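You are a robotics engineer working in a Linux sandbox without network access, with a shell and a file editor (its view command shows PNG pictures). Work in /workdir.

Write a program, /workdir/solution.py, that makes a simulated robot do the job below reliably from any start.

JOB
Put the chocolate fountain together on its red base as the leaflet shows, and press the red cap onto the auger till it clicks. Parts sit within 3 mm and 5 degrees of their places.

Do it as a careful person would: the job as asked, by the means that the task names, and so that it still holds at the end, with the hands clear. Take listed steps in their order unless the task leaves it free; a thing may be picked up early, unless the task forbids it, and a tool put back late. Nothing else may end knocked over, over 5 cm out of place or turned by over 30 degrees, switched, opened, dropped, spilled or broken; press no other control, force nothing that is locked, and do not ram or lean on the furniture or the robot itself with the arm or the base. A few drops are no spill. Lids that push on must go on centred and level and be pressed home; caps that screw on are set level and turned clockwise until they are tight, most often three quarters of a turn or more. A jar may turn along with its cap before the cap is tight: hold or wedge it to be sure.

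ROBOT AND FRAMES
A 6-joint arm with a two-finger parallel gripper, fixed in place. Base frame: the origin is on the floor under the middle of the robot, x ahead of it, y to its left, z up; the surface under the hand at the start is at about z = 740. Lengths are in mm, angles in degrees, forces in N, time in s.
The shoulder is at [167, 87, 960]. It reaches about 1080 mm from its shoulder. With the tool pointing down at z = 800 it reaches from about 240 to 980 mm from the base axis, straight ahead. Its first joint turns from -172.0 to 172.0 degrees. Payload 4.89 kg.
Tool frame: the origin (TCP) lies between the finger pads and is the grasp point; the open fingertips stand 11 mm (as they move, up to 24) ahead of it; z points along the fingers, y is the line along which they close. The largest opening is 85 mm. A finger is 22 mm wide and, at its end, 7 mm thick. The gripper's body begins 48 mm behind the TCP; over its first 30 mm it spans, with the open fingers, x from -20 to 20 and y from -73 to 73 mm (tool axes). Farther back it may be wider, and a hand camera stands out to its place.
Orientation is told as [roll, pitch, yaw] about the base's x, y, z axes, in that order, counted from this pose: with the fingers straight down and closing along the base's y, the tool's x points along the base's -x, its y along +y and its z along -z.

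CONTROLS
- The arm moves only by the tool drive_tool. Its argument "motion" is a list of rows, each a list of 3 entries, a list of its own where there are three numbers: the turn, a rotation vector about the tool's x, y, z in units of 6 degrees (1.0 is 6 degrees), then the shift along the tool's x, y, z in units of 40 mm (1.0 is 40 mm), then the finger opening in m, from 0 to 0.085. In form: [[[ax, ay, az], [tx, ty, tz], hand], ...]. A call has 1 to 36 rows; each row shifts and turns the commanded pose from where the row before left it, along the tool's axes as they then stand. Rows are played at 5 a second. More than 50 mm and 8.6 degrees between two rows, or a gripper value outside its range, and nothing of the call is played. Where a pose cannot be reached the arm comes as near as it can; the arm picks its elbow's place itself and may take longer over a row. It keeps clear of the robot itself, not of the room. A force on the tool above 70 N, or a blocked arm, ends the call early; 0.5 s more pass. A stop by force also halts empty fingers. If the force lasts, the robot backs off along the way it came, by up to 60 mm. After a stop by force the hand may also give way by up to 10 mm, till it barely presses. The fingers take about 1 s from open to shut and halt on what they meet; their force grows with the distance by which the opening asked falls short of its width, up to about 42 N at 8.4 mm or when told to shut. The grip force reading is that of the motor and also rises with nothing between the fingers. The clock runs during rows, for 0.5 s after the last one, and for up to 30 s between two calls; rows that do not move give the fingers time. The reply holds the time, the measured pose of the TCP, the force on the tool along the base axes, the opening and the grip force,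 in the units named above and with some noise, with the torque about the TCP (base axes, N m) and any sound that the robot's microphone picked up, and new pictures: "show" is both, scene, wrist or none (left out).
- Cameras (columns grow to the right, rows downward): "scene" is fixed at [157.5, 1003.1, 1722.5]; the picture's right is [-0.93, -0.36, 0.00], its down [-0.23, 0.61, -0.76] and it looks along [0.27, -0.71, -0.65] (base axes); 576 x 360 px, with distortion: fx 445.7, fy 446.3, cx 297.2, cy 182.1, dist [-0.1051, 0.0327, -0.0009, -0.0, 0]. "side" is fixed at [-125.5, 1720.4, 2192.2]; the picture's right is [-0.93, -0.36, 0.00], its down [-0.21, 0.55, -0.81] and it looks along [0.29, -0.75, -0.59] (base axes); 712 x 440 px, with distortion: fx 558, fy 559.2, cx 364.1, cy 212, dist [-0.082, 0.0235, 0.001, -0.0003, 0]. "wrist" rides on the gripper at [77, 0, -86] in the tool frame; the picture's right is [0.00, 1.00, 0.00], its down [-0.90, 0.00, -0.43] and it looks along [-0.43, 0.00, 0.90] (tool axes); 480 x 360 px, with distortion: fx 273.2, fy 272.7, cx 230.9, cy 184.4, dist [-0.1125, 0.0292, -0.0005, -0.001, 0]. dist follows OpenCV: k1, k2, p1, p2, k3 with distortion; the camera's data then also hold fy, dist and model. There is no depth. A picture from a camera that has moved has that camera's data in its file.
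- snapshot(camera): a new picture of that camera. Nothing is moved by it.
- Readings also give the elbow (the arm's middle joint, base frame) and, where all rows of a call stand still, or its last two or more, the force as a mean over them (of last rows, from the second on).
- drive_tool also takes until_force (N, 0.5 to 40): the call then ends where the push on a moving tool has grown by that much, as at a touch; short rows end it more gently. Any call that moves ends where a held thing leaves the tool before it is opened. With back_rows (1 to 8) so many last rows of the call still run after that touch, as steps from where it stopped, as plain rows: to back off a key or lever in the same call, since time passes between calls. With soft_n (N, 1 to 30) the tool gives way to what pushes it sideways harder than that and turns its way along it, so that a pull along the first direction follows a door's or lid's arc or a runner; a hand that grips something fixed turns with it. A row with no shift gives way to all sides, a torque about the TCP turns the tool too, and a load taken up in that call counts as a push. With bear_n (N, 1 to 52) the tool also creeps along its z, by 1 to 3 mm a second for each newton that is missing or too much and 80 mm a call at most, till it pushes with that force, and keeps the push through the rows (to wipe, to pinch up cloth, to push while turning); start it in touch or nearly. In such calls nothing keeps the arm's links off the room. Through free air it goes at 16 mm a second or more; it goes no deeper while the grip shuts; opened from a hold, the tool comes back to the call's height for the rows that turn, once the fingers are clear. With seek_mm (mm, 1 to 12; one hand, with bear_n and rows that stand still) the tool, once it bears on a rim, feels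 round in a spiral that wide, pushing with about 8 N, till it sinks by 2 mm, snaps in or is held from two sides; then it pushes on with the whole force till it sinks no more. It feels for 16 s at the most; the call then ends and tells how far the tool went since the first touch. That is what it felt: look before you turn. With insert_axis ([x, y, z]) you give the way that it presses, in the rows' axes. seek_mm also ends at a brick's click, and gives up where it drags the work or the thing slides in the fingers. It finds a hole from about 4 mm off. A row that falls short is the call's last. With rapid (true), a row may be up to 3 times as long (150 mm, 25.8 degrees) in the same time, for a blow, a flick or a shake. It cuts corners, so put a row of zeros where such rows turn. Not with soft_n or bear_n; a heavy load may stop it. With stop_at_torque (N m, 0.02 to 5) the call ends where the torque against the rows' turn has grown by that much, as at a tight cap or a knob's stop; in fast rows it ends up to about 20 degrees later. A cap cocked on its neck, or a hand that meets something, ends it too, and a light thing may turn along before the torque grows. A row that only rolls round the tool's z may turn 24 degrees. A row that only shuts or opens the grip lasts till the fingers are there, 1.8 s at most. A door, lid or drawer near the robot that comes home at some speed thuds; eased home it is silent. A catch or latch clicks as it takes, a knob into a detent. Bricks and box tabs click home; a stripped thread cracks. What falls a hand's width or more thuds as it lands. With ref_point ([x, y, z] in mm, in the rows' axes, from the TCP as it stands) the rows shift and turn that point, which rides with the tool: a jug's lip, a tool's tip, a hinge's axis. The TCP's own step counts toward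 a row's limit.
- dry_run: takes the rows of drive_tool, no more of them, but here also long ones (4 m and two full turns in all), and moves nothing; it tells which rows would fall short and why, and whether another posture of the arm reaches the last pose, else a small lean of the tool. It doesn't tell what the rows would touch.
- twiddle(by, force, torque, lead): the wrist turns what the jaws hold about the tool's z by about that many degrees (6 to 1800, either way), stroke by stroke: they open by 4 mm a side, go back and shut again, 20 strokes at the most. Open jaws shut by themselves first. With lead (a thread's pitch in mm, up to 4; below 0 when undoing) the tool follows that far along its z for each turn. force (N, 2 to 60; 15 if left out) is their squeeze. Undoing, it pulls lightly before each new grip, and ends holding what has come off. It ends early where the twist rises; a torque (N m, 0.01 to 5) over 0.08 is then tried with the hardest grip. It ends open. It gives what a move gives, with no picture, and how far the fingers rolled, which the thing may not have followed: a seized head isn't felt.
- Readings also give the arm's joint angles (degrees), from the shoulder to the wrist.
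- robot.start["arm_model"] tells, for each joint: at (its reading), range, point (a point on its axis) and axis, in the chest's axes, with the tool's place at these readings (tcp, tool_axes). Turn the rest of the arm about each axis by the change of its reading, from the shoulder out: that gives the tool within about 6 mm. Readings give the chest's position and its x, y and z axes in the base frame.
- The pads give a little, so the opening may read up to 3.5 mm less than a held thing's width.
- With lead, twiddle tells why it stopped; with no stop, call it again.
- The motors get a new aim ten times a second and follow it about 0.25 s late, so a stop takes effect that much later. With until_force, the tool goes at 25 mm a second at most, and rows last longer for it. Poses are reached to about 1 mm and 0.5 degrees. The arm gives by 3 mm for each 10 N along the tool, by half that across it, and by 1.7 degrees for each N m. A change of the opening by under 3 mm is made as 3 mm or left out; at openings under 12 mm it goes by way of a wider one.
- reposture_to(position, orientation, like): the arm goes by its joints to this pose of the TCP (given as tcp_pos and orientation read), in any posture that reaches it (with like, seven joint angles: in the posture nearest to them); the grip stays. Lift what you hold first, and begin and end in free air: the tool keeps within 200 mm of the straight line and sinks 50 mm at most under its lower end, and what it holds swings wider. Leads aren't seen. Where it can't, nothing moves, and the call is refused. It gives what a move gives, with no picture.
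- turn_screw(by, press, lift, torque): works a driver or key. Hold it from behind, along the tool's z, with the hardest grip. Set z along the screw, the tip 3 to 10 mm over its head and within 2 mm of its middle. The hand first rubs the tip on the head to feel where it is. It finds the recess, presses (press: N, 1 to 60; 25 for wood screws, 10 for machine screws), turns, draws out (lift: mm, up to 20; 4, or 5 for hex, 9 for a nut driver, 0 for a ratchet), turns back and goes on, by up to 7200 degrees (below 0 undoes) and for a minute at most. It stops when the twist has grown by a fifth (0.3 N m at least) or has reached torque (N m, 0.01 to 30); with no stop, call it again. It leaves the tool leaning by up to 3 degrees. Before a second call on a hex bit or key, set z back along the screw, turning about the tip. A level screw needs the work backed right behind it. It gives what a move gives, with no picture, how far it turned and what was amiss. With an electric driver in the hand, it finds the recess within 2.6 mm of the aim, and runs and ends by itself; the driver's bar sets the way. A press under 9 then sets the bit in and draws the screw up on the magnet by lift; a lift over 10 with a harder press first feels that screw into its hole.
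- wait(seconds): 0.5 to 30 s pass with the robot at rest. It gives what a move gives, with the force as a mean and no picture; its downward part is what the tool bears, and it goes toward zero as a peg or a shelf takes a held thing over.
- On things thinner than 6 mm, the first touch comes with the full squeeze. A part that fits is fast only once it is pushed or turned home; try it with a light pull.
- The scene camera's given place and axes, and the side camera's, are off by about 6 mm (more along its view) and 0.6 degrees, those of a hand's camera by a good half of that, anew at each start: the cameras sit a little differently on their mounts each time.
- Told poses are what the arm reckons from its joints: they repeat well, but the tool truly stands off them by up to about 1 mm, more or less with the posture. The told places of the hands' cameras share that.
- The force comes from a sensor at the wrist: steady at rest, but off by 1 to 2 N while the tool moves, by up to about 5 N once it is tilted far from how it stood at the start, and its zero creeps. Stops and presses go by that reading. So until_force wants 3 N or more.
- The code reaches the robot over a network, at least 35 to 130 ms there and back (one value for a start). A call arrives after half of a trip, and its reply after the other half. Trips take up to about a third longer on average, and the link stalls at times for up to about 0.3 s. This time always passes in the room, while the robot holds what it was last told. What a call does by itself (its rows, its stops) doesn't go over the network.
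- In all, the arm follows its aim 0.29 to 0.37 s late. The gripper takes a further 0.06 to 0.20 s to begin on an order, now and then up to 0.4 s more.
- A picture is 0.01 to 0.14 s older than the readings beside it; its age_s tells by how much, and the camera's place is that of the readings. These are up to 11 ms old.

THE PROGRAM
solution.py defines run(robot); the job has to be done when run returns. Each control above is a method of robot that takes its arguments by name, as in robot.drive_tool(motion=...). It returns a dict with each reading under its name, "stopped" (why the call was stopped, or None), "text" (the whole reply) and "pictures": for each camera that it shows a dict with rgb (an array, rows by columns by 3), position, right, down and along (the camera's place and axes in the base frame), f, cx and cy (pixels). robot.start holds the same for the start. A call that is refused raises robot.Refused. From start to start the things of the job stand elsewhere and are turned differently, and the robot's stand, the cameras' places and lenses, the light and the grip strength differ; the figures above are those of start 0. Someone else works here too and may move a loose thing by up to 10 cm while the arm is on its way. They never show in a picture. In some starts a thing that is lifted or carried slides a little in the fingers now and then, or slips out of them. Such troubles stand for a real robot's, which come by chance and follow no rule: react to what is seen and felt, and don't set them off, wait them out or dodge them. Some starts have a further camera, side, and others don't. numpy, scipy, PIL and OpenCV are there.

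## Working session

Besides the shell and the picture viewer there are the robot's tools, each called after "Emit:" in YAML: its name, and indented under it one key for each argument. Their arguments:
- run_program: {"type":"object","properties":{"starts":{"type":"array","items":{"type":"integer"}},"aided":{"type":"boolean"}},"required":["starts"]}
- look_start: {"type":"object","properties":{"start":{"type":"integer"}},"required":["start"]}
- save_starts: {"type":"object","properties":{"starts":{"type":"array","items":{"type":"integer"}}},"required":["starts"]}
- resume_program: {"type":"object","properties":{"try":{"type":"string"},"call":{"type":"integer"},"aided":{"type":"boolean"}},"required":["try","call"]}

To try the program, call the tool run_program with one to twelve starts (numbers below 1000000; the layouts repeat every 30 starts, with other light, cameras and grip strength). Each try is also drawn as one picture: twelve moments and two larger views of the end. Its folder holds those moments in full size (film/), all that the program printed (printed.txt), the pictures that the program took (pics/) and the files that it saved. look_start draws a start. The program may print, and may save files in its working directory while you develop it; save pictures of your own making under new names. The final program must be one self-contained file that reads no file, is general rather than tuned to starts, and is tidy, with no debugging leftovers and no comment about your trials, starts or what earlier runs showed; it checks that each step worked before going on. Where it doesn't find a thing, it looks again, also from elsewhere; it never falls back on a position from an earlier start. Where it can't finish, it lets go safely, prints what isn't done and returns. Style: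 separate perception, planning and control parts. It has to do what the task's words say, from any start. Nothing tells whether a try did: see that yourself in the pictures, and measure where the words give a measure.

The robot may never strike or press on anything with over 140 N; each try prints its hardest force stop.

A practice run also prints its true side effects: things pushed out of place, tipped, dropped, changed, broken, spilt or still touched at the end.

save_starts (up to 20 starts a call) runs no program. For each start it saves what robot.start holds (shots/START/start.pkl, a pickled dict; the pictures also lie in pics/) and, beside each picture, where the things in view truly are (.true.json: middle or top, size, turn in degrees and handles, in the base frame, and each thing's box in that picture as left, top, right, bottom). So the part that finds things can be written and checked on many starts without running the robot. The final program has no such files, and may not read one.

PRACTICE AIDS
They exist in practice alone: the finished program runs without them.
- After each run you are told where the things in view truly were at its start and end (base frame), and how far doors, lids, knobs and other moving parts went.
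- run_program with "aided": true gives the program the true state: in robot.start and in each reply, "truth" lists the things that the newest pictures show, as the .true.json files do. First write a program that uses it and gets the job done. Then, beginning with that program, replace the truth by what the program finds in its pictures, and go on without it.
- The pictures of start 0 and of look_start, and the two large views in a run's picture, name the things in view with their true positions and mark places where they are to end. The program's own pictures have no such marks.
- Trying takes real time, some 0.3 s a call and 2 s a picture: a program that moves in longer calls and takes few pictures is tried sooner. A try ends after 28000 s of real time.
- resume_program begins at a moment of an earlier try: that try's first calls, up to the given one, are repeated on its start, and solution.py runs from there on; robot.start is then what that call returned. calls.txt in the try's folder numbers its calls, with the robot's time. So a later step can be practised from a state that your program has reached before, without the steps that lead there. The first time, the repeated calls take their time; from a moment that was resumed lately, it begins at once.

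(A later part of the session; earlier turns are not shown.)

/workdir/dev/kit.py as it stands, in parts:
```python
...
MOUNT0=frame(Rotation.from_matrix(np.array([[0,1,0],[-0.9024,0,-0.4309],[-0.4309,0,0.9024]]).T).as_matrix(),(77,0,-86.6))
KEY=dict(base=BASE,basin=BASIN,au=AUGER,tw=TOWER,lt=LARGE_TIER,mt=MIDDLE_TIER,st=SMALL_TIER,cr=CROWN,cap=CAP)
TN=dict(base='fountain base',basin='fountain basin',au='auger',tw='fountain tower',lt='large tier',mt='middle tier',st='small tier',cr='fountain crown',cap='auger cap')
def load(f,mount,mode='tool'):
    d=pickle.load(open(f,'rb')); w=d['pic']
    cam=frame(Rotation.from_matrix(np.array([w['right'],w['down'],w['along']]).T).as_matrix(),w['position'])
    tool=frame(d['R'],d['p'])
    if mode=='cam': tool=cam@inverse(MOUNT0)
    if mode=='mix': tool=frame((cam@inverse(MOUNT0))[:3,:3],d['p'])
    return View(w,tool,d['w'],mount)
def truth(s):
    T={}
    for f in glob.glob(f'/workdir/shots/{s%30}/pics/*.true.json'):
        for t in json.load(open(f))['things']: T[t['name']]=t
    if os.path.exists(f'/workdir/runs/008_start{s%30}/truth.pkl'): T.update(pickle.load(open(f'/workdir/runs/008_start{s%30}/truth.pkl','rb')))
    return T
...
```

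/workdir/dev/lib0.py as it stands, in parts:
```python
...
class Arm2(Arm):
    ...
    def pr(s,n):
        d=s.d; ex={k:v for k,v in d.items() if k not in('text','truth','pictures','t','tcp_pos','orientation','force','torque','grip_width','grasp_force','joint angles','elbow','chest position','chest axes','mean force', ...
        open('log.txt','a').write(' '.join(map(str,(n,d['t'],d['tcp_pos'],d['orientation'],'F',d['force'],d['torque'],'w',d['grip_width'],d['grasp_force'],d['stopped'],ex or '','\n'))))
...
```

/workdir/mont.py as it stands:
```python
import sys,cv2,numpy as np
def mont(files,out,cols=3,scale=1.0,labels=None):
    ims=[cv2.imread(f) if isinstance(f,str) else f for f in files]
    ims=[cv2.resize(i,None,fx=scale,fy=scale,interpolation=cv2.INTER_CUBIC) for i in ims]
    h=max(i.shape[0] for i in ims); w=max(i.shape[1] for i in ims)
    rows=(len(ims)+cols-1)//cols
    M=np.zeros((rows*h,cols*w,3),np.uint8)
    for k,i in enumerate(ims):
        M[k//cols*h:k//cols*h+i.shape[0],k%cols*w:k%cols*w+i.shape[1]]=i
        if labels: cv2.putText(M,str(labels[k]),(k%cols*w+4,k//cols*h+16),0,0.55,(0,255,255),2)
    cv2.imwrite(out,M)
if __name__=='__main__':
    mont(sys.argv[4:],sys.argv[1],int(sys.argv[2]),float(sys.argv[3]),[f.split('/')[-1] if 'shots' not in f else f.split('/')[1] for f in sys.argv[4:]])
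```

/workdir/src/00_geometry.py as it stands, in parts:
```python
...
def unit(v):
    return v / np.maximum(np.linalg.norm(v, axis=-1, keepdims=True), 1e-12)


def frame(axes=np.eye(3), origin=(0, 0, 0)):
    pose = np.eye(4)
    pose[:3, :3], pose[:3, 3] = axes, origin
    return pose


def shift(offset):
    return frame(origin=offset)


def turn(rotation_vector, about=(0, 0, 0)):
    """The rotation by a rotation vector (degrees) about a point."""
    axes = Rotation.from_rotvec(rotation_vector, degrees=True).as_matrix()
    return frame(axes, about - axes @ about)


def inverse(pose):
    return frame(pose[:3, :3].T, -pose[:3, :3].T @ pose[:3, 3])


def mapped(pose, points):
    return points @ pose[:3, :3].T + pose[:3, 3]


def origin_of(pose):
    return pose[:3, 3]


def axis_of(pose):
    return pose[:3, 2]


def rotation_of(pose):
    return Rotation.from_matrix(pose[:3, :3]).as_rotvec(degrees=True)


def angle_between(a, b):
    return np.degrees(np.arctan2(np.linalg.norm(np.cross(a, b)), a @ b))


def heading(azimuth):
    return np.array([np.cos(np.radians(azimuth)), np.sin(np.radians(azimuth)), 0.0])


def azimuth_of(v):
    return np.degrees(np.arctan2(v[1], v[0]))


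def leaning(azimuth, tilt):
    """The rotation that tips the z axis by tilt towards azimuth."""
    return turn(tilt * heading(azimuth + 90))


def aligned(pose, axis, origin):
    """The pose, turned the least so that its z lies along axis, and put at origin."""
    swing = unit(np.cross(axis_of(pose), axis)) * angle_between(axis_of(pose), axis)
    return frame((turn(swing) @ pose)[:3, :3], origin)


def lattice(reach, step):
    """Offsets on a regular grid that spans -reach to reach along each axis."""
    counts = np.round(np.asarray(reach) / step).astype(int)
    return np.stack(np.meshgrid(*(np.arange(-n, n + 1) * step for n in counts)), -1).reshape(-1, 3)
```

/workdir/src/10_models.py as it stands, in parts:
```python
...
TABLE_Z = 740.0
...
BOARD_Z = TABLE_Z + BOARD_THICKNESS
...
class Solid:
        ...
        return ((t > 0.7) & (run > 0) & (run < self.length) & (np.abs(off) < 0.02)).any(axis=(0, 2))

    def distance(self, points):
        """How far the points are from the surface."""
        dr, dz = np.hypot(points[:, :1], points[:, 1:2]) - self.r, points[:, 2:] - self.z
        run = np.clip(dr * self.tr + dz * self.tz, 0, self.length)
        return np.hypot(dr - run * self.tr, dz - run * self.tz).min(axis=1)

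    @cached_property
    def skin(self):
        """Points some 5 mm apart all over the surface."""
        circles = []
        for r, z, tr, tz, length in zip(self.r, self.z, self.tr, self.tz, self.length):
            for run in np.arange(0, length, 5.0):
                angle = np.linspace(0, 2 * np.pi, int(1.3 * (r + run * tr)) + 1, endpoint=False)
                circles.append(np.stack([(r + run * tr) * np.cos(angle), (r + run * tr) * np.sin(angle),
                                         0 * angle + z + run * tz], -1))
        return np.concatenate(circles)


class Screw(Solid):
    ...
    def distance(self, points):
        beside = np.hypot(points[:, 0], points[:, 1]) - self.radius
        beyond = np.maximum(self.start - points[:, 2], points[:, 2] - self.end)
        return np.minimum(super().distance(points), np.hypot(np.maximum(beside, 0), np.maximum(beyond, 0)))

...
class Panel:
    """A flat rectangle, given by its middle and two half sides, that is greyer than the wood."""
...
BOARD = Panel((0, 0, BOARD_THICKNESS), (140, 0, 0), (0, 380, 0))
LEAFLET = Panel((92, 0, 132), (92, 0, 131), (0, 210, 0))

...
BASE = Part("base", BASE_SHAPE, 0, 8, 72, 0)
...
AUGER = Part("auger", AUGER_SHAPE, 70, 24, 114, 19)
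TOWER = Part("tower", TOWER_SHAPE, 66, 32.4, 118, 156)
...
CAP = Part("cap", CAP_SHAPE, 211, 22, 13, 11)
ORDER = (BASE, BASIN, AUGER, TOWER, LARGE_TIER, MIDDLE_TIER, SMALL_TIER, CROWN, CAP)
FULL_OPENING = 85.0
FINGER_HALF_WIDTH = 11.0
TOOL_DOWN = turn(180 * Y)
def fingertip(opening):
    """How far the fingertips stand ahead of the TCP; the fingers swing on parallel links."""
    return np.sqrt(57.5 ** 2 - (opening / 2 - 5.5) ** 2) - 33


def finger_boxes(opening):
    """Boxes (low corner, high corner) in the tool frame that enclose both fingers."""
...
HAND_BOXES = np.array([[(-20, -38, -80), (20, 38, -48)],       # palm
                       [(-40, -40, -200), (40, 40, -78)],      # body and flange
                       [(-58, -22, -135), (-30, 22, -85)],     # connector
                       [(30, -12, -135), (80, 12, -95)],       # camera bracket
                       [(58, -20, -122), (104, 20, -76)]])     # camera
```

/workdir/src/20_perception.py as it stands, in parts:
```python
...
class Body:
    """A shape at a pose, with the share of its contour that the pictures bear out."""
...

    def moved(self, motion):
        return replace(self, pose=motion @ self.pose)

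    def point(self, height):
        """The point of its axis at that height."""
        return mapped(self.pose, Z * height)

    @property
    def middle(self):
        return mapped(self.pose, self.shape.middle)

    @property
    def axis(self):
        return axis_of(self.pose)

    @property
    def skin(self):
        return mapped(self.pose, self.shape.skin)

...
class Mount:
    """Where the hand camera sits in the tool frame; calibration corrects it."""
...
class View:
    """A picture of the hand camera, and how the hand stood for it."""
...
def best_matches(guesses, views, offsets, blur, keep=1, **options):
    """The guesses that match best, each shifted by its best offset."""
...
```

View /workdir/v/a.png

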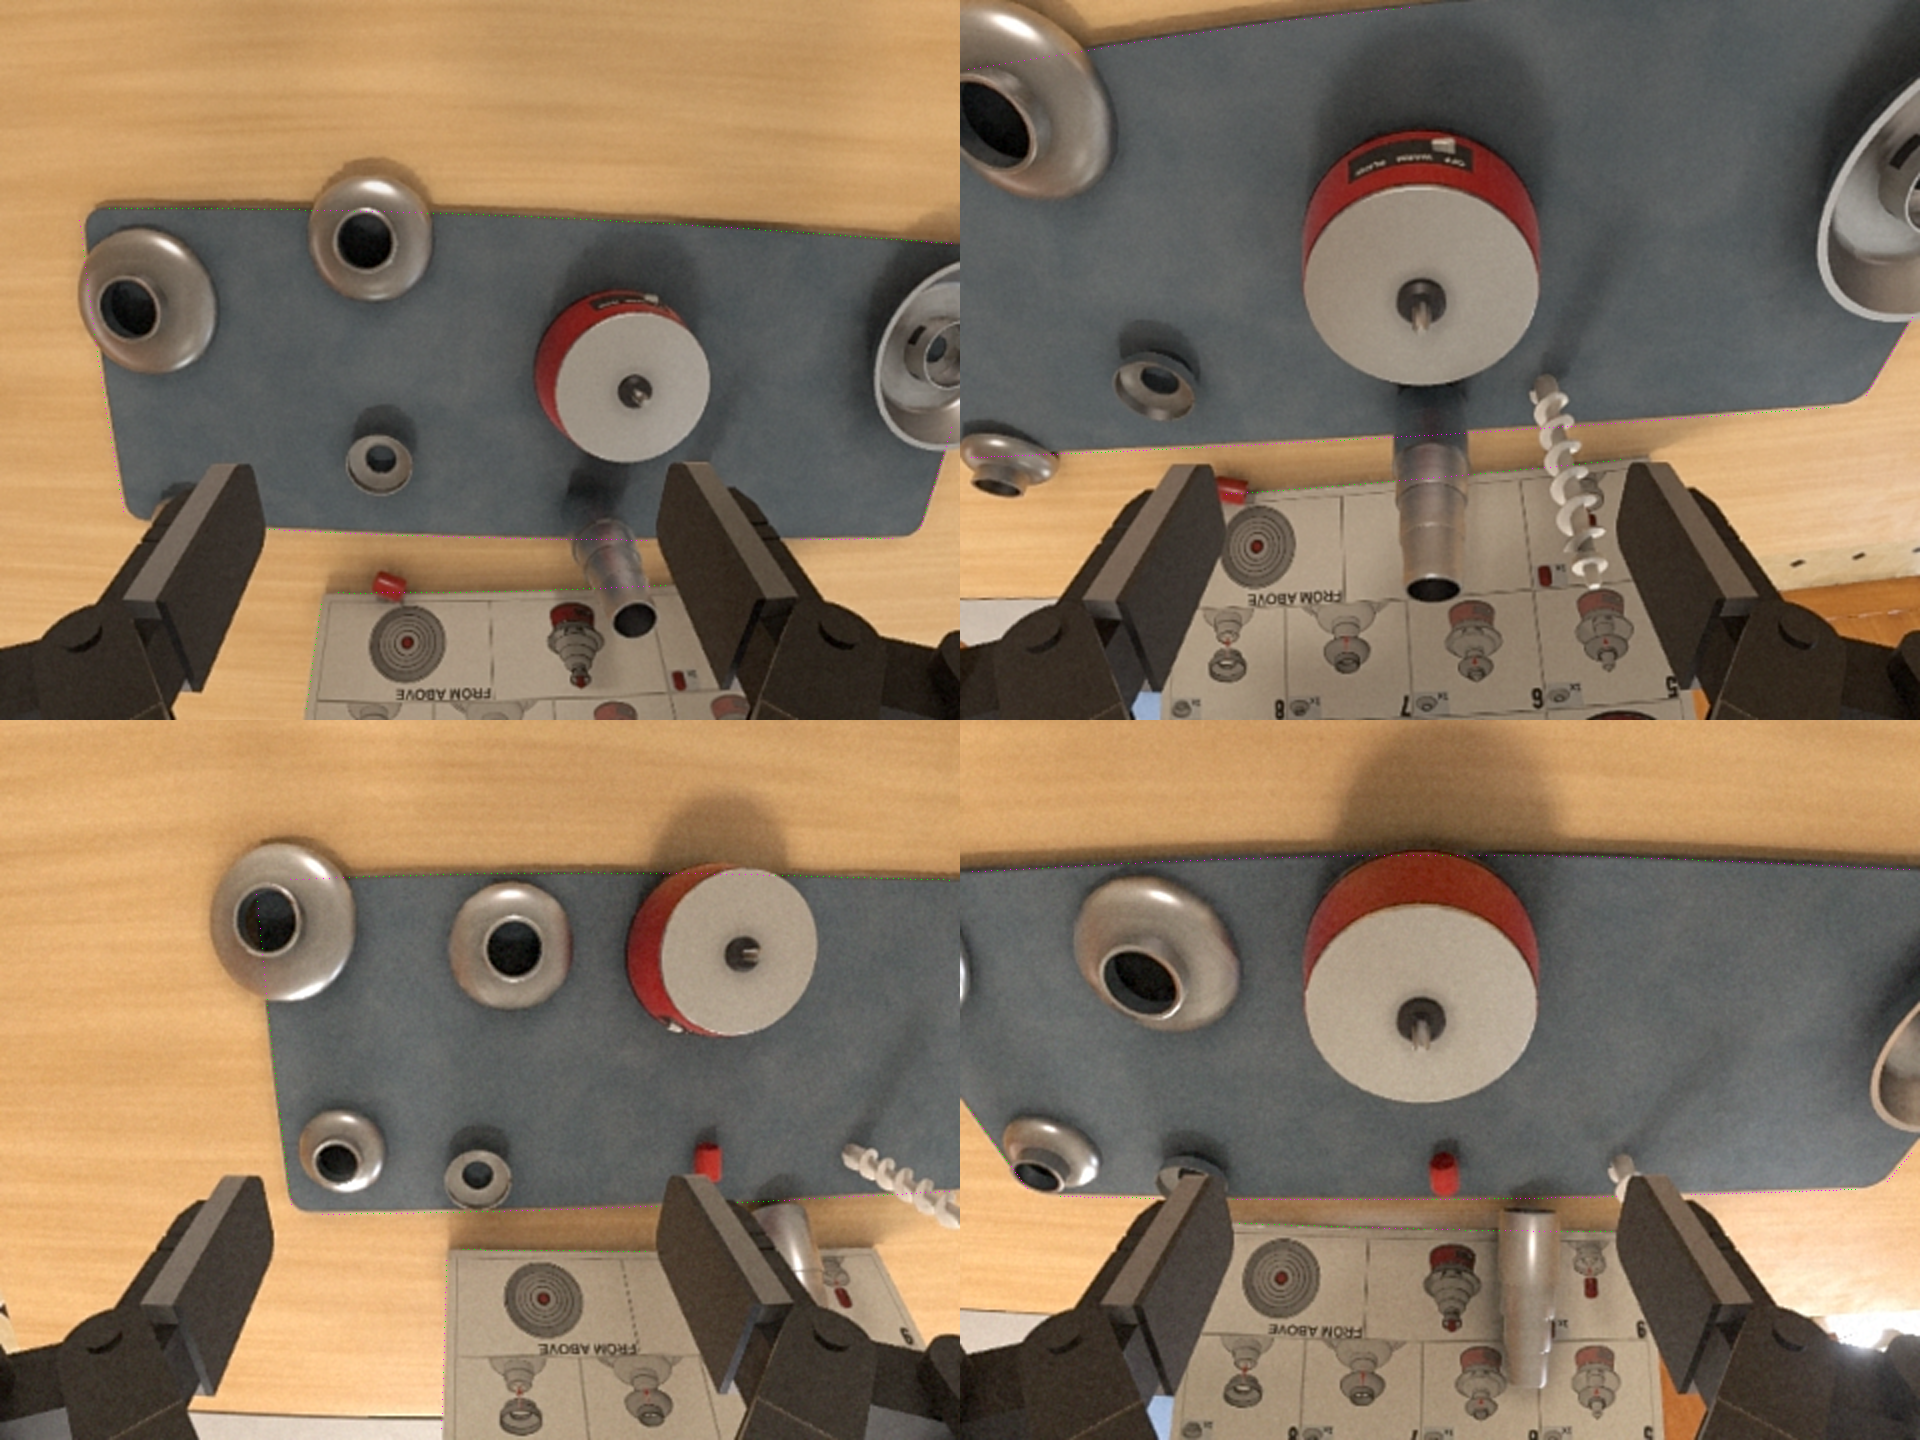

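```bash
cd /workdir && python - <<'E'
s=open('src/10_models.py').read()
s=s.replace('LEAFLET = Panel((92, 0, 132), (92, 0, 131), (0, 210, 0))','LEAFLET = Panel((76, 0, 133), (76, 0, 131), (0, 210, 0))')
open('src/10_models.py','w').write(s)
E
cat > /tmp/a.py <<'E'
exec(open('/workdir/dev/kit.py').read())
M=pickle.load(open('dev/mounts.pkl','rb'))
VV={s:[load(f,Mount(M[s])) for f in sorted(glob.glob(f'runs/008_start{s}/ov?.pkl')+glob.glob(f'runs/008_start{s}/cal[0-4].pkl'))] for s in M}
for z,a,b in [(9,140,380),(5,140,380),(2,140,380),(0,140,380),(9,138,378),(5,138,378),(5,139,379),(9,139,379),(7,141,381)]:
    R=[]
    for s in M:
        t=truth(s)['dark draining board']
        o=fit([Body(Panel((0,0,z),(a,0,0),(0,b,0)),shift((*t['centre'][:2],740))@turn(Z*(t['yaw']+90)))],VV[s],reaches=(6,4,3,2),give=(20,20,.01,.01,.01,5))[0]
        R.append([o.support,*np.abs(o.middle-t['centre'])[:2]])
    print(z,a,b,np.mean(R,0))
E
python /tmp/a.py
```

```text
9 140 380 [0.26 0.64 2.85]
5 140 380 [0.47 0.49 0.98]
2 140 380 [0.31 0.67 1.43]
0 140 380 [0.22 0.74 0.91]
9 138 378 [0.42 1.16 1.12]
5 138 378 [0.3  1.39 1.2 ]
5 139 379 [0.41 0.39 0.67]
9 139 379 [0.37 0.99 1.55]
7 141 381 [0.3  0.94 2.58]
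```

```bash
cd /workdir && sed -i 's/^BOARD = Panel.*/BOARD = Panel((0, 0, BOARD_THICKNESS \/ 2), (140, 0, 0), (0, 380, 0))/' src/10_models.py && cat > src/25_scene.py <<'E'

# ======================================================================================
# Perception: finding the things and keeping track of them
# ======================================================================================

SEEN = 0.3                                       # the least support at which a part counts as seen
ON_A_TOP = (20.0, 20.0, 0.01, 0.01, 0.01, 5.0)   # the give of a thing that can only slide and swivel
TILE = 90.0


def track(body, views, others, reach=4.0):
    """The body where the views show it, given that it is within reach of where it was."""
    rough = best_matches([body], views, lattice((reach, reach, 2), 2.0), 1.5, others=others)
    return fit(rough, views, others)[0]


def pin_down(guess, views, others):
    """The body near a rough guess, which may be off by 8 mm and 15 degrees, or turned end for end."""
    tips = [np.eye(4)] + [turn(9 * heading(azimuth), guess.middle) for azimuth in range(0, 360, 60)]
    if isinstance(guess.shape, Screw):
        tips = [turn(spin * guess.axis, guess.middle) for spin in range(0, 360, 30)]
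    guesses = [guess.moved(tip) for tip in tips]
    rough = best_matches(guesses, views, lattice((7.5, 7.5, 5), 2.5), 1.5, keep=2, others=others)
    if abs(guess.axis[2]) < 0.3:
        rough.append(rough[0].moved(turn(180 * Z, rough[0].middle)))
    return max((fit([body], views, others)[0] for body in rough), key=lambda body: body.support)


class Scene:
    """What is known of the things on the table."""

    def __init__(self):
        self.board = self.leaflet = None
        self.parts = {}

    def things(self, *without):
        """The bodies that stand on the table or the board."""
        return [body for part, body in [(None, self.leaflet), *self.parts.items()] if body and part not in without]

    def inset(self, points):
        """How far the points are inside the board's outline."""
        return (BOARD.halves.sum(0) - np.abs(mapped(inverse(self.board.pose), points)))[..., :2].min(-1)

    def ground(self, points):
        if self.board is None:
            return BOARD_Z
        return np.where(self.inset(points) > -2, BOARD_Z, TABLE_Z)

    def place_of(self, part):
        return Body(part.shape, self.parts[BASE].pose @ shift(Z * part.seat))

    def find_board(self, views, around):
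        guesses = [Body(BOARD, shift((*around[:2], TABLE_Z)) @ turn(yaw * Z)) for yaw in range(-20, 21, 4)]
        rough = best_matches(guesses, views, lattice((250, 300, 0), 10.0), 4.0, spacing=16)
        board = fit(rough, views, self.things(), reaches=(8, 6, 4, 3, 2), give=ON_A_TOP)[0]
        if rough[0].support > 0.3:
            self.board = board
        return self.board

    def find_leaflet(self, views):
        behind = self.board.pose @ shift(200 * X)
        guesses = [Body(LEAFLET, behind @ turn(yaw * Z)) for yaw in range(-12, 13, 3)]
        rough = best_matches(guesses, views, lattice((40, 250, 0), 5.0), 2.5, spacing=10)
        leaflet = fit(rough, views, self.things(None), reaches=(5, 4, 3, 2), give=ON_A_TOP)[0]
        if leaflet.support > 0.2:
            self.leaflet = leaflet
        return self.leaflet

    def resting(self, part, spot, fallen):
        """The ways in which the part can rest about the spot."""
        shape, foot = part.shape, np.array([*spot[:2], self.ground(spot)])
        lying = [shift(foot + Z * shape.radius) @ leaning(azimuth, 90) @ shift(-shape.middle)
                 for azimuth in range(0, 360, 20)]
        if part is CAP:
            poses = lying[:9] + fallen * [shift(foot)]
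        elif part is AUGER:
            poses = [shift(foot) @ turn(spin * Z) for spin in range(0, 360, 90)] + fallen * lying
        elif part is TOWER:
            poses = [shift(foot)] + fallen * lying
        else:
            poses = [shift(foot)] + fallen * [shift(foot + 2 * shape.middle) @ turn(180 * X)]
        if part is TOWER and self.leaflet:
            ahead, aside, _ = mapped(inverse(self.leaflet.pose), foot)
            if abs(ahead + 45) <= TILE / 2 and abs(aside) < 260:
                poses += [self.leaflet.pose @ shift((-45, aside, 15)) @ leaning(0, tilt) for tilt in (36, 43, 50)]
        return [Body(shape, pose) for pose in poses]

    def is_free(self, part, body):
        """Whether the body would stand clear of the other things."""
        if self.leaflet:
            ahead, aside, up = mapped(inverse(self.leaflet.pose), body.middle)
            if ahead > 0.55 * up and abs(aside) < 210:
                return False
        return all(np.linalg.norm((body.middle - other.middle)[:2]) > 0.75 * (body.shape.radius + other.shape.radius)
                   for other in self.things(part, None))

    def search(self, part, views, centre, reach, fallen=False):
        """The part's likeliest body within reach (x, y) of centre, or None."""
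        others = self.things(part)
        guesses = [body for spot in centre + lattice((*reach, 0), TILE) for body in self.resting(part, spot, fallen)]
        rough = best_matches(guesses, views, lattice((TILE / 2, TILE / 2, 0), 5.0), 2.5, keep=12,
                             tone="red" if part is CAP else None)
        distinct = []
        for body in rough:
            if self.is_free(part, body) and all(np.linalg.norm(body.middle - b.middle) > 10 for b in distinct):
                distinct.append(body)
        found = [pin_down(body, views, others) for body in distinct[:3]]
        self.debug = (distinct[:3], found)
        return max(found, key=lambda body: body.support, default=None)
E
cat > dev/t_search.py <<'E'
exec(open('/workdir/dev/kit.py').read())
M=pickle.load(open('dev/mounts.pkl','rb'))
for s in M:
    T=truth(s); m=Mount(MOUNT0.copy()); V=[load(f,m) for f in sorted(glob.glob(f'runs/008_start{s}/ov?.pkl'))]
    sc=Scene(); t0=time.time(); sc.find_board(V[1:3],(700,100)); print(s,'board',sc.board.support.round(2),(sc.board.middle-T['dark draining board']['centre'])[:2],end=' ')
    for k in ('base','basin','lt','mt','st','tw','cr','au','cap'):
        t0=time.time();b=sc.search(KEY[k],V,sc.board.middle,(200,480)); t=T[TN[k]]; e=np.linalg.norm(b.middle-t['centre'])
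        sc.parts[KEY[k]]=b
        print('|',k,'%.1f%s'%(e,'!!!' if e>6 else ''),'/'.join('%.0f:%.0f'%(100*a.support,100*c.support) for a,c in zip(*sc.debug)),'%.0fs'%(time.time()-t0),end=' ')
        if k=='base':
            m.pose=M[s]; sc.parts[BASE]=pin_down(b,V,[]); sc.find_board(V,sc.board.middle); sc.find_leaflet(V); print('leaf %.2f'%sc.leaflet.support,(mapped(sc.leaflet.pose,96*X)-T['fountain leaflet']['centre'])[:2],end=' ')
    print()
E
python dev/t_search.py
```

```text
7 board 0.53 [ 5.51 -3.08] | base 4.7 79:68/44:25/41:26 1s leaf 0.53 [ 1.53 -3.3 ] | basin 0.4 85:81/24:15/20:13 1s | lt 4.2 81:53/55:27/40:25 1s | mt 0.6 71:51/50:51/44:25 1s | st 0.9 69:47/48:27/26:38 1s | tw 0.9 48:43/33:23/31:23 1s | cr 1.1 75:56 0s | au 0.9 26:62/19:7/18:8 3s | cap 0.7 28:50 2s 
2 board 0.37 [-3.29 -7.27] | base 8.5!!! 70:70/51:24/44:27 1s leaf 0.45 [ 0.9  -1.54] | basin 0.5 85:81/31:26/26:14 1s | lt 7.3!!! 83:48/50:23/38:40 1s | mt 0.7 76:46/43:37/39:26 1s | st 7.6!!! 52:48/51:49/50:23 1s | tw 0.5 41:40/31:19/28:24 1s | cr 0.9 75:57/42:57 1s | au 0.5 26:59/15:11 3s | cap 1.4 23:46 3s 
3 board 0.39 [0.66 0.04] | base 1.3 68:63/45:28/41:22 1s leaf 0.51 [-1.16 -2.46] | basin 2.3 79:67/32:13/31:32 1s | lt 2.0 81:46/47:22/37:16 1s | mt 2.5 78:38/47:21/36:19 1s | st 4.1 65:33/48:26/37:32 1s | tw 1.4 47:33/36:22/25:20 1s | cr 2.5 72:54 1s | au 1.5 27:57 3s | cap 8.2!!! 36:7/21:18/20:10 3s 
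4 board 0.39 [-4.23 -1.8 ] | base 6.5!!! 79:69/47:29/42:25 1s leaf 0.58 [0.11 1.  ] | basin 0.4 82:81/46:81/42:32 1s | lt 0.9 81:52/54:26/43:21 1s | mt 1.0 81:53/52:24/45:27 1s | st 0.9 75:50/51:27/22:16 1s | tw 6.7!!! 29:17/28:19/27:31 1s | cr 1.1 73:56/27:17 1s | au 0.8 32:60/18:15 3s | cap 0.8 33:48/19:8 3s 
10 board 0.56 [ 1.63 -2.09] | base 3.4 83:68/45:20/39:20 1s leaf 0.52 [ 0.71 -0.29] | basin 1.7 83:67/42:20/36:19 1s | lt 3.3 80:40/45:20/41:34 1s | mt 2.7 77:36/37:23/32:15 1s | st 5.9 54:38/46:21/42:22 1s | tw 1.0 23:15/22:15/21:31 1s | cr 2.9 73:45/53:45/31:17 1s | au 0.5 35:51/15:16/15:9 3s | cap 2.2 30:12/26:31/25:43 3s 
14 board 0.39 [-2.1  -2.53] | base 4.9 54:62/45:22/42:23 1s leaf 0.66 [-0.89 -0.96] | basin 1.2 81:73/38:19/29:15 1s | lt 2.0 74:46/47:24/39:22 1s | mt 0.3 80:48/51:25/38:20 1s | st 2.1 76:41/51:25/21:15 1s | tw 0.5 55:38/23:21 1s | cr 1.3 78:59/26:12 1s | au 1.0 31:58 3s | cap 1.2 30:55/17:10 3s 
23 board 0.15 [  0.02 -11.8 ] | base 14.0!!! 58:73/47:29/45:22 1s leaf 0.47 [0.06 1.24] | basin 0.4 80:72/38:17/35:18 1s | lt 0.5 71:40/53:40/48:21 1s | mt 1.4 79:41/40:19/34:20 1s | st 1.6 63:37/46:21/42:35 1s | tw 1.1 31:16/25:35/23:13 2s | cr 0.9 78:46/30:15 1s | au 0.4 30:46/22:11 3s | cap 1.1 43:17/31:52/29:22 3s 
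28 board 0.4 [1.12 0.93] | base 2.9 79:51/46:20/44:18 1s leaf 0.42 [ -0.29 -10.64] | basin 1.2 75:71/68:71/37:25 1s | lt 2.3 80:47/49:25/34:24 1s | mt 3.0 79:37/39:24/38:22 1s | st 5.2 57:36/44:28 1s | tw 1.2 40:28/34:26/31:27 1s | cr 2.6 68:55/26:14 1s | au 2.8 24:57/19:9/17:6 3s | cap 5.8 22:15/22:15/20:25 3s 
```

```bash
cd /workdir && cat > src/30_planning.py <<'E'

# ======================================================================================
# Planning
# ======================================================================================

APPROACH = 55.0                 # length of the straight way into a grip and out of it
ROOM = 14.0                     # by how much the fingers open wider than the part
ROW_TURN = 7.0                  # the most that one row turns the tool
SIGHT = turn(-14 * Y)[:3, 2]    # the line of sight, in the tool frame, that passes clear of the fingers


def subdivided(path, stride):
    """The path with poses put in, no more than stride apart."""
    poses = [path[0]]
    for start, end in zip(path, path[1:]):
        travel, rotation = origin_of(end) - origin_of(start), rotation_of(inverse(start) @ end)
        count = int(np.ceil(max(np.linalg.norm(travel) / stride, np.linalg.norm(rotation) / ROW_TURN, 1e-3)))
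        poses += [shift(travel * k / count) @ start @ turn(rotation * k / count) for k in range(1, count + 1)]
    return poses


def backed_off(tool, distance=APPROACH):
    return tool @ shift(-distance * Z)


class Kinematics:
    """The arm's joint angles for a tool pose, elbow up and wrist as at the start."""

    def __init__(self, start):
        model = start["arm_model"]
        point, axis = np.array(model["point"]), np.array(model["axis"])
        self.foot = start["chest position"] + point[0]
        self.limits = np.delete(model["range"], 2, axis=0) + np.array([(5, -5), (5, -5), (14, -8),
                                                                      (90, -20), (190, -10), (6, -6)])
        self.upper, self.fore = (np.linalg.norm(np.cross(point[b] - point[a], axis[1])) for a, b in ((1, 3), (3, 4)))
        self.side = (point[5] - point[0]) @ axis[1]
        self.link = (point[5] - point[6]) @ axis[5]
        self.hand = (model["tcp"] - point[5]) @ axis[6]

    def solve(self, tool):
        """The joint angles and the middles of the wrist's housings, or None if the pose is out of reach."""
        across, along = tool[:3, 0], axis_of(tool)
        wrist = origin_of(tool) - self.hand * along - self.foot
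        pan = azimuth_of(wrist) - np.degrees(np.arcsin(min(self.side / np.hypot(*wrist[:2]), 1)))
        ahead, aside = heading(pan), heading(pan + 90)
        link = unit(np.cross(aside, along))
        end = wrist + self.link * link
        out, up = end @ ahead, end[2]
        bend = np.arccos(np.clip((out ** 2 + up ** 2 - self.upper ** 2 - self.fore ** 2)
                                 / (2 * self.upper * self.fore), -1, 1))
        lean = np.arctan2(out, up) - np.arctan2(self.fore * np.sin(bend), self.upper + self.fore * np.cos(bend))
        joints = np.degrees([np.radians(pan), lean, bend, lean + bend + np.arctan2(-link[2], -link @ ahead),
                             np.arccos(np.clip(along @ aside, -1, 1)),
                             np.arctan2(np.cross(link, across) @ along, link @ across)])
        if out < 150 or (joints < self.limits[:, 0]).any() or (joints > self.limits[:, 1]).any():
            return None
        return joints, self.foot + np.array([wrist, end, end - self.side * aside])

    def follows(self, path):
        """Whether the arm can go through the poses without a joint flipping over."""
        solutions = [self.solve(tool) for tool in path]
        return all(solutions) and np.abs(np.diff([joints for joints, _ in solutions], axis=0)).max(initial=0) < 60

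    def strain(self, tool):
        """A measure of how awkward the arm's posture is."""
        _, _, bend, _, swing, roll = self.solve(tool)[0]
        return (roll / 120) ** 2 + ((swing - 90) / 60) ** 2 + (max(45 - bend, 0) / 25) ** 2


@dataclass(frozen=True, eq=False)
class Move:
    """A tool pose at which a part is taken or left, the pose in free air from which the hand
    comes, and the one to which it goes on."""

    before: np.ndarray
    tool: np.ndarray
    after: np.ndarray
    cost: float


class Planner:
    """Chooses viewpoints, grips and routes that the arm reaches and that keep clear of the scene."""

    def __init__(self, start, scene, mount):
        self.kinematics, self.scene, self.mount = Kinematics(start), scene, mount

    def clearance(self, tool, opening, things, load=None):
        """The least distance (up to 50) of the hand, the wrist and the load from the things."""
        boxes = np.concatenate([finger_boxes(opening), HAND_BOXES])
        housings, to_tool, least = self.kinematics.solve(tool)[1], inverse(tool), 50.0
        for thing in things:
            if np.linalg.norm(thing.middle - housings, axis=1).min() < thing.extent + HOUSING_RADIUS + least:
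                least = min(least, np.linalg.norm(thing.skin[:, None] - housings, axis=2).min() - HOUSING_RADIUS)
            points = mapped(to_tool, thing.skin)
            near = points[(np.abs(points - (20, 0, -85)) < np.array([85, 75, 115]) + least).all(1)][:, None]
            gaps = np.maximum(np.maximum(boxes[:, 0] - near, near - boxes[:, 1]), 0)
            least = np.sqrt((gaps ** 2).sum(2).min(initial=max(least, 0) ** 2))
            if load:
                near = points[np.linalg.norm(points - load.middle, axis=1) < load.extent + least]
                least = load.shape.distance(mapped(inverse(load.pose), near)).min(initial=least)
        return least

    def headroom(self, tool, opening, load=None):
        """The least height of the hand, the wrist and the load over the board or the table."""
        boxes = np.concatenate([finger_boxes(opening), HAND_BOXES])
        corners = [np.where(upper, boxes[:, 1], boxes[:, 0]) for upper in product((False, True), repeat=3)]
        points = np.concatenate([mapped(tool, np.concatenate(corners + ([load.skin] if load else []))),
                                 self.kinematics.solve(tool)[1] - HOUSING_RADIUS * Z])
        return (points[:, 2] - self.scene.ground(points)).min()

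    def leeway(self, tool, opening, things, load=None):
        return min(self.clearance(tool, opening, things, load), self.headroom(tool, opening, load))

    def route(self, start, goal, opening, things, load=None):
        """A clear path from start to goal, as low as may be, or None."""
        ends = [self.leeway(tool, opening, things, load) if self.kinematics.solve(tool) else 0 for tool in (start, goal)]
        rotation = rotation_of(inverse(start) @ goal)
        turns = [rotation, rotation - 360 * unit(rotation)][:1 + int(np.linalg.norm(rotation) > 10)]
        for rise, draw, rotation in product((None, 0, 40, 80, 130, 190, 260), (0, 0.12, 0.25), turns):
            above = [origin_of(tool) * (1 - draw, 1 - draw, 1) for tool in (start, goal)]
            if rise is not None:
                above = [np.array([x, y, max(start[2, 3], goal[2, 3]) + rise]) for x, y, _ in above]
            between = [frame((start @ turn(share * rotation))[:3, :3], above[0] + share * (above[1] - above[0]))
                       for share in (0, 1 / 3, 2 / 3, 1)]
            path = [start, *between, goal]
            poses = subdivided(path, 20.0)[1:]
            if self.kinematics.follows(poses) and all(
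                    self.leeway(tool, opening, things, load) >= min(30, *(
                        end - 1 + 0.15 * np.linalg.norm(origin_of(tool - pose)) for end, pose in zip(ends, (start, goal))))
                    for tool in poses):
                return path[1:]
        return None

    def viewpoints(self, target, way, distance, things):
        """Tool poses from which the camera sees the target from about that way and that far, best first."""
        options = []
        for swing, azimuth, scale in product((0, 10, 20, 32), range(0, 360, 45), (1, 1.25, 0.85)):
            if swing == 0 and azimuth:
                continue
            towards = mapped(aligned(np.eye(4), way, (0, 0, 0)) @ leaning(azimuth, swing), Z)
            for spin in (0, 40, -40, 90, -90):
                sighting = aligned(turn((azimuth_of(target) + spin) * Z) @ TOOL_DOWN, -towards, (0, 0, 0))
                tool = sighting @ inverse(aligned(np.eye(4), SIGHT, (0, 0, 0)))
                tool = shift(target + towards * distance * scale - mapped(tool, origin_of(self.mount.pose))) @ tool
                options.append((swing / 10 + abs(scale - 1) * 5 + abs(spin) / 80, tool))
        for _, tool in sorted(options, key=lambda option: option[0]):
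            if self.kinematics.solve(tool) and self.leeway(tool, FULL_OPENING, things) > 25:
                yield tool

    @staticmethod
    def loads(part):
        """The ways to hold the part, as its body in the tool frame, and what each costs."""
        for tilt, depth in product((0, 25, -25, 35, -35, 45, -45, 55, -55, 65, -65, 75, -75, 90, -90), (8, 3)):
            height = part.grip + depth * np.cos(np.radians(tilt)) + FINGER_HALF_WIDTH * abs(np.sin(np.radians(tilt)))
            pose = shift(Z * (fingertip(part.width) - depth)) @ turn((180 - tilt) * Y) @ shift(-height * Z)
            if tilt or depth == 8:
                yield Body(part.shape, pose), abs(tilt) / 20 + (depth < 8) * 0.5

    def best_move(self, part, body, load, course, limit=np.inf):
        """The cheapest move at the body, if any costs less than limit; course(tool) gives its free-air poses."""
        square = shift(origin_of(body.pose)) @ turn(azimuth_of(body.axis) * Z) @ turn(angle_between(body.axis, Z) * Y)
        moves = []
        for spin in range(0, 360, 15):
            tool = square @ turn(spin * Z) @ inverse(load.pose)
            before, after = course(tool)
            if tool[2, 2] < 0.1 and self.kinematics.follows([before, tool, after]):
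                moves.append(Move(before, tool, after, max(map(self.kinematics.strain, (before, tool, after)))))
        best, things, opening = None, self.scene.things(part), part.width + ROOM
        for move in sorted(moves, key=lambda move: move.cost):
            if move.cost >= limit:
                break
            if min(self.headroom(move.tool, width) for width in (part.width, opening)) < 1:
                continue
            if self.clearance(move.tool, opening, [body]) < 1:
                continue
            room = min(self.clearance(tool, opening, things)
                       for tool in subdivided([move.before, move.tool, move.after], 25.0))
            cost = move.cost + 12 / max(room, 0.01)
            if room > 1.5 and cost < limit:
                best, limit = replace(move, cost=cost), cost
        return best

    def taking(self, part, load, lift, limit=np.inf):
        return self.best_move(part, self.scene.parts[part], load, lambda tool: (backed_off(tool), shift(lift) @ tool), limit)

    def leaving(self, part, load, goal, rise, limit=np.inf):
        return self.best_move(part, goal, load, lambda tool: (shift(rise) @ tool, backed_off(tool)), limit)

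    def transfer(self, part, lift, goal, rise):
        """The best way to take the part such that it can then be left at goal, or None."""
        best, limit = None, np.inf
        for load, cost in sorted(self.loads(part), key=lambda option: option[1]):
            take = cost < limit and self.taking(part, load, lift, limit - cost)
            leave = take and self.leaving(part, load, goal, rise, limit - cost - take.cost)
            if leave:
                best, limit = take, cost + take.cost + leave.cost
        return best
E
cat > src/40_control.py <<'E'

# ======================================================================================
# Control
# ======================================================================================

FAST, SLOW, CREEP = 36.0, 10.0, 3.0    # mm a row
TOUCH = 5.0                            # the push at which a guarded move stops
MAX_ROWS = 36


class Arm:
    """Drives the tool along paths and keeps track of the commanded pose."""

    def __init__(self, robot):
        self.robot, self.reading = robot, robot.start
        self.aim, self.opening = self.tool, FULL_OPENING
        picture = robot.start["pictures"]["wrist"]
        axes = Rotation.from_matrix(np.array([picture[name] for name in ("right", "down", "along")]).T).as_matrix()
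        self.mount = Mount(inverse(self.tool) @ frame(axes, picture["position"]))

    @property
    def tool(self):
        axes = Rotation.from_euler("xyz", self.reading["orientation"], degrees=True).as_matrix()
        return frame(axes, self.reading["tcp_pos"]) @ TOOL_DOWN

    @property
    def width(self):
        return self.reading["grip_width"]

    def drive(self, path=(), stride=FAST, rest=0, show="none", **options):
        """Follow the path, then stand still for some rows; tells whether it went without a stop."""
        poses = subdivided([self.aim, *path], stride)
        poses += [poses[-1]] * rest
        while len(poses) > 1:
            part, poses = poses[:MAX_ROWS + 1], poses[MAX_ROWS:]
            steps = [inverse(start) @ end for start, end in zip(part, part[1:])]
            rows = [[(rotation_of(step) / 6).tolist(), (origin_of(step) / 40).tolist(), self.opening / 1000]
                    for step in steps]
            self.reading = self.robot.drive_tool(motion=rows, show=show if len(poses) <= 1 else "none", **options)
            self.settle(part)
            if self.reading["stopped"]:
                return False
        return True

    def settle(self, poses):
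        """Work out where the commanded pose has come to lie on the poses just played."""
        tool, self.aim = self.tool, poses[-1]
        if self.reading["stopped"]:
            self.aim = min(subdivided(poses, 0.2), key=lambda pose: np.linalg.norm(origin_of(pose - tool)))
        off = inverse(self.aim) @ tool
        if np.linalg.norm(origin_of(off)) > 1.2 or np.linalg.norm(rotation_of(off)) > 0.5:
            self.aim = tool

    def touch(self, goal, stride=CREEP, force=TOUCH):
        """Go straight towards goal; tells whether something was met."""
        return not self.drive([goal], stride, until_force=force)

    def set_fingers(self, opening):
        self.opening = min(opening, FULL_OPENING)
        self.drive(rest=3)

    def look(self, path=()):
        """Follow the path and take a picture at its end; None if the arm was stopped."""
        if self.drive(path, rest=3, show="wrist"):
            return View(self.reading["pictures"]["wrist"], self.tool, self.width, self.mount)
        return None
E
python - <<'E'
s=open('/workdir/src/10_models.py').read()
s+='HOUSING_RADIUS = 62.0                                          # of the wrist joints\n'
s=s.replace('13, 11)\nORDER','8, 11)\nORDER')
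open('/workdir/src/10_models.py','w').write(s)
s=open('/workdir/src/20_perception.py').read()
s=s.replace('''    @property
    def skin(self):
        return mapped(self.pose, self.shape.skin)
''','''    @cached_property
    def skin(self):
        return mapped(self.pose, self.shape.skin)

    @cached_property
    def extent(self):
        """The radius of a ball about its middle that holds it."""
        return np.linalg.norm(self.skin - self.middle, axis=1).max()
''')
open('/workdir/src/20_perception.py','w').write(s)
E
cat > dev/t_plan.py <<'E'
exec(open('/workdir/dev/kit.py').read())
st=pickle.load(open('shots/7/start.pkl','rb')); K=Kinematics(st)
for f in ('cal2','cal4','cal7'):
    d=pickle.load(open(f'runs/008_start7/{f}.pkl','rb')); print(K.solve(frame(d['R'],d['p']))[0],d['q'])
def true_scene(s):
    T=truth(s); sc=Scene(); t=T['dark draining board']; sc.board=Body(BOARD,shift((*t['centre'][:2],740))@turn(Z*(t['yaw']+90)))
    t=T['fountain leaflet']; sc.leaflet=Body(LEAFLET,shift((*t['centre'][:2],TABLE_Z))@turn(Z*(t['yaw']+90))@shift(-96*X))
    for k,p in KEY.items():
        t=T[TN[k]]; sc.parts[p]=Body(p.shape,shift(t['centre'])@leaning(0 if k=='tw' else 180,0 if k=='base' else t['tilt'])@shift(-p.shape.middle))
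    return sc
for s in (7,2,10,14):
    sc=true_scene(s); P=Planner(st,sc,Mount(MOUNT0)); print('start',s)
    for p in ORDER[1:]:
      for az in (range(0,360,45) if p is CAP else [0]):
        if p is CAP: sc.parts[p]=Body(p.shape,shift(sc.parts[p].middle)@leaning(az,90)@shift(-14*Z))
        t0=time.time(); g=sc.place_of(p); m=P.transfer(p,40*Z,g,Z*(p.entry+10)); t1=time.time()
        if not m: print('  ',p.name,az,'none %.1fs'%(t1-t0)); continue
        load=sc.parts[p].moved(inverse(m.tool)); l=P.leaving(p,load,g,Z*(p.entry+10)); r=P.route(m.after,l.before,p.width,sc.things(p),load)
        print('  ',p.name,az,'tilt %.0f'%np.degrees(np.arctan2(load.axis[0],-load.axis[2])),'cost %.1f %.1f'%(m.cost,l.cost),K.solve(m.tool)[0].round(),K.solve(l.tool)[0].round(),'top',r and round(r[1][2,3]),'%.1fs %.1fs'%(t1-t0,time.time()-t1))
      sc.parts[p]=g
E
python dev/t_plan.py
```

```text
[-10.55  15.77  96.12 111.99  90.03 -71.55] [-10.5, 15.8, 0.0, 96.1, 112.0, 90.0, -71.5]
[-24.95   9.85 108.57 120.08  70.06 -85.72] [-24.9, 9.9, 0.0, 108.6, 120.1, 70.1, -85.7]
[-14.03  10.58 105.37 122.94  82.84 135.1 ] [-14.0, 10.6, 0.0, 105.4, 123.0, 82.8, 135.1]
start 7
   basin 0 tilt 0 cost 0.2 0.9 [ 12.  35. 103. 138.  90.  -3.] [-10.  27. 105. 131.  90.   5.] top 915 0.2s 0.4s
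   auger 0 tilt 0 cost 0.5 0.2 [  2.  42.  70. 112.  90.   2.] [-10.  18.  97. 115.  90.   5.] top 1026 0.2s 0.2s
   tower 0 tilt 0 cost 0.2 1.1 [  8.  45.  64. 109.  90.  -7.] [-10.  18.  97. 115.  90.   5.] top 1162 0.3s 0.4s
   large tier 0 tilt -45 cost 0.3 1.2 [-43.  43. 121. 208.  81. -10.] [ -7.  23. 131. 198.  95.   5.] top 1064 5.1s 0.6s
   middle tier 0 tilt -25 cost 0.3 1.3 [-28.  25. 137. 188.  91.   1.] [ -9.  14. 119. 158.  93.   6.] top 1064 2.5s 0.4s
   small tier 0 tilt 0 cost 0.3 1.3 [-31.  49.  73. 122.  90.  14.] [-10.  18.  97. 115.  90.   5.] top 1063 0.3s 0.5s
   crown 0 tilt 0 cost 0.2 0.6 [-25.  43.  86. 129.  90.   5.] [-10.  17.  95. 112.  90.   5.] top 1051 0.2s 0.5s
   cap 0 none 0.6s
   cap 45 none 1.1s
   cap 90 none 0.5s
   cap 135 none 0.7s
   cap 180 none 0.6s
   cap 225 none 0.5s
   cap 270 none 1.5s
   cap 315 none 1.1s
start 2
   basin 0 tilt 0 cost 0.2 0.9 [ 19.  42.  88. 130.  90.   4.] [ -7.  29. 100. 130.  90.  -7.] top 915 0.3s 0.5s
   auger 0 tilt 0 cost 0.4 0.2 [  0.  41.  71. 113.  90.   0.] [ -7.  21.  93. 114.  90.  -7.] top 1026 0.2s 0.1s
   tower 0 tilt 0 cost 0.4 1.1 [ -6.  41.  71. 112.  90.  24.] [ -7.  21.  93. 114.  90.   8.] top None 0.4s 0.5s
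   large tier 0 tilt -45 cost 0.3 1.2 [-45.  42. 124. 211.  79. -11.] [-10.  24. 129. 197.  83.  -7.] top 1064 5.4s 0.6s
   middle tier 0 tilt -25 cost 0.2 1.3 [-28.  27. 134. 186.  91.   2.] [ -8.  16. 116. 157.  87.  -7.] top 1064 2.1s 0.4s
   small tier 0 tilt 0 cost 0.3 1.3 [-33.  52.  71. 135.  82.  -2.] [ -7.  21.  93. 114.  90.  -7.] top 1063 0.3s 0.6s
   crown 0 tilt 0 cost 0.2 0.6 [-21.  44.  85. 129.  90.  -6.] [ -7.  20.  91. 111.  90.  -7.] top 1051 0.2s 0.4s
   cap 0 none 0.2s
   cap 45 none 0.2s
   cap 90 none 0.3s
   cap 135 none 0.5s
   cap 180 none 1.3s
   cap 225 none 1.3s
   cap 270 none 0.3s
   cap 315 none 0.2s
start 10
   basin 0 tilt 0 cost 0.2 0.9 [ 17.  24. 123. 147.  90.   2.] [ -9.  12. 126. 139.  90.   6.] top 915 0.3s 0.4s
   auger 0 tilt 0 cost 0.2 0.2 [  6.  29.  93. 121.  90.   6.] [ -9.   1. 118. 118.  90.   6.] top 1026 0.1s 0.2s
   tower 0 tilt -45 cost 1.4 1.1 [ -4.  44.  69. 115.  90.  -4.] [ -5.  -2. 148. 191.  97.   7.] top 1163 2.2s 0.3s
   large tier 0 tilt 45 cost 0.3 1.2 [-38.  54.  62.  72.  85.   5.] [-11.  30.  89.  74.  87.   3.] top 1064 5.3s 0.6s
   middle tier 0 tilt 25 cost 0.4 1.3 [-33.  25. 113. 116.  79.  25.] [-10.  16. 101.  92.  88.   4.] top None 3.1s 0.6s
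   small tier 0 tilt 0 cost 0.2 1.3 [-33.  44.  86. 139.  85.  -3.] [ -9.   1. 118. 119.  90.  -9.] top 1063 0.4s 0.6s
   crown 0 tilt 0 cost 0.4 0.6 [-20.  31. 109. 140.  90. -20.] [ -9.  -1. 116. 115.  90.   6.] top 1051 0.2s 0.4s
   cap 0 none 0.6s
   cap 45 none 0.4s
   cap 90 none 0.6s
   cap 135 none 0.3s
   cap 180 none 1.3s
   cap 225 none 0.5s
   cap 270 none 0.3s
   cap 315 none 1.2s
start 14
   basin 0 tilt 0 cost 0.2 0.9 [ 24.  35. 103. 138.  90.  -6.] [-20.   4. 138. 141.  90.  -5.] top 912 0.2s 0.4s
   auger 0 tilt 0 cost 0.2 0.2 [ -1.  29.  92. 121.  90.  -1.] [-20. -10. 128. 118.  90.  -5.] top 1023 0.1s 0.2s
   tower 0 tilt 0 cost 0.4 1.1 [-16.  14. 114. 128.  90.  29.] [-20. -10. 128. 118.  90.  -5.] top None 0.4s 0.4s
   large tier 0 tilt 45 cost 0.3 1.2 [-52.  42.  87.  84.  84.   6.] [-18.  22. 102.  78.  92.  -2.] top 1061 4.8s 0.6s
   middle tier 0 tilt 25 cost 0.2 1.3 [-33.  29. 106. 110.  91.  -3.] [-19.   7. 113.  95.  92.  -3.] top None 2.7s 0.6s
   small tier 0 tilt 0 cost 0.2 1.3 [-43.  36.  98. 134.  90.   2.] [-20. -10. 128. 118.  90.  -5.] top 1060 0.4s 0.4s
   crown 0 tilt 0 cost 0.2 0.6 [-20.  37.  97. 135.  90.  -5.] [-20. -12. 125. 114.  90.  -5.] top 1048 0.2s 0.3s
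   cap 0 none 0.6s
   cap 45 none 1.6s
   cap 90 none 1.6s
   cap 135 none 0.6s
   cap 180 none 0.5s
   cap 225 none 0.6s
   cap 270 none 1.6s
   cap 315 none 1.5s
```

```bash
cd /workdir && sed -i '/^for s in (7,2,10,14)/,$d' dev/t_plan.py && cp dev/t_plan.py dev/plankit.py && sed -i '/^for f in/,+1d' dev/plankit.py && cat > /tmp/a.py <<'E'
exec(open('/workdir/dev/plankit.py').read())
sc=true_scene(7); P=Planner(st,sc,Mount(MOUNT0))
for p in ORDER[1:-1]: sc.parts[p]=sc.place_of(p)
sc.parts[CAP]=Body(CAP_SHAPE,shift((700,-200,760))@leaning(-120,90)@shift(-14*Z))
g=sc.place_of(CAP)
boxes=lambda o:np.concatenate([finger_boxes(o), HAND_BOXES])
for load,c in P.loads(CAP):
    tool=g.pose@turn(Z*(180 if load.axis[0]>0 else 0))@inverse(load.pose)
    pts=mapped(inverse(tool),np.concatenate([t.skin for t in sc.things(CAP)]))[:,None]; b=boxes(36)
    d=np.linalg.norm(np.maximum(np.maximum(b[:,0]-pts,pts-b[:,1]),0),axis=2).min(0)
    print('%.0f'%np.degrees(np.arctan2(load.axis[0],-load.axis[2])),'%.1f'%c,bool(P.taking(CAP,load,40*Z)),bool(P.leaving(CAP,load,g,21*Z)),d[[0,1,2,3,8,9,10,11,12]].round())
E
python /tmp/a.py
```

```text
0 0.0 False False [  0.  12.  34.  50.  69.  99. 106. 116. 102.]
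25 1.2 False False [  0.  12.  28.  43.  61.  91.  98. 122. 117.]
25 1.8 False False [  0.  12.  29.  44.  62.  92.  99. 122. 117.]
-25 1.2 False False [  0.  12.  28.  43.  61.  91. 113. 108.  94.]
-25 1.8 False False [  0.  12.  29.  44.  62.  92. 113. 109.  95.]
35 1.8 False False [  0.  11.  25.  40.  57.  87.  94. 119. 119.]
35 2.2 False False [  0.  11.  26.  41.  59.  88.  96. 119. 119.]
-35 1.8 False False [  0.  11.  25.  40.  57.  87. 110. 104.  90.]
-35 2.2 False False [  0.  11.  26.  41.  59.  88. 110. 106.  92.]
45 2.2 False False [  0.   9.  21.  35.  53.  82.  90. 114. 117.]
45 2.8 True False [  0.   9.  23.  38.  55.  85.  92. 115. 117.]
-45 2.2 False False [  0.   9.  21.  35.  53.  82. 106. 100.  86.]
-45 2.8 True False [  0.   9.  23.  38.  55.  85. 107. 102.  90.]
55 2.8 False False [  0.   7.  17.  31.  48.  78.  85. 109. 112.]
55 3.2 True False [  0.   7.  20.  34.  52.  81.  89. 111. 113.]
-55 2.8 False False [  0.   7.  17.  31.  48.  78. 101.  95.  83.]
-55 3.2 True False [  0.   7.  20.  34.  52.  81. 103.  99.  87.]
65 3.2 False False [  0.   5.  13.  27.  44.  74.  82. 104. 107.]
65 3.8 True False [  0.   5.  17.  31.  48.  78.  86. 107. 108.]
-65 3.2 False False [ 0.  5. 13. 27. 44. 74. 96. 92. 81.]
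-65 3.8 True False [ 0.  5. 17. 31. 48. 78. 98. 96. 86.]
75 3.8 False False [  0.   3.  10.  24.  41.  71.  79.  99. 101.]
75 4.2 True False [  0.   3.  15.  28.  45.  75.  84. 103. 103.]
-75 3.8 False False [ 0.  3. 10. 24. 41. 71. 90. 89. 67.]
-75 4.2 True False [ 0.  3. 15. 28. 45. 75. 94. 93. 70.]
90 4.5 True False [ 0.  0.  8. 20. 37. 61. 62. 92. 93.]
90 5.0 True False [ 0.  0. 12. 25. 42. 66. 66. 97. 96.]
-90 4.5 True False [ 0.  0.  8. 20. 37. 61. 83. 60. 30.]
-90 5.0 True False [ 0.  0. 12. 25. 42. 66. 88. 63. 32.]
```

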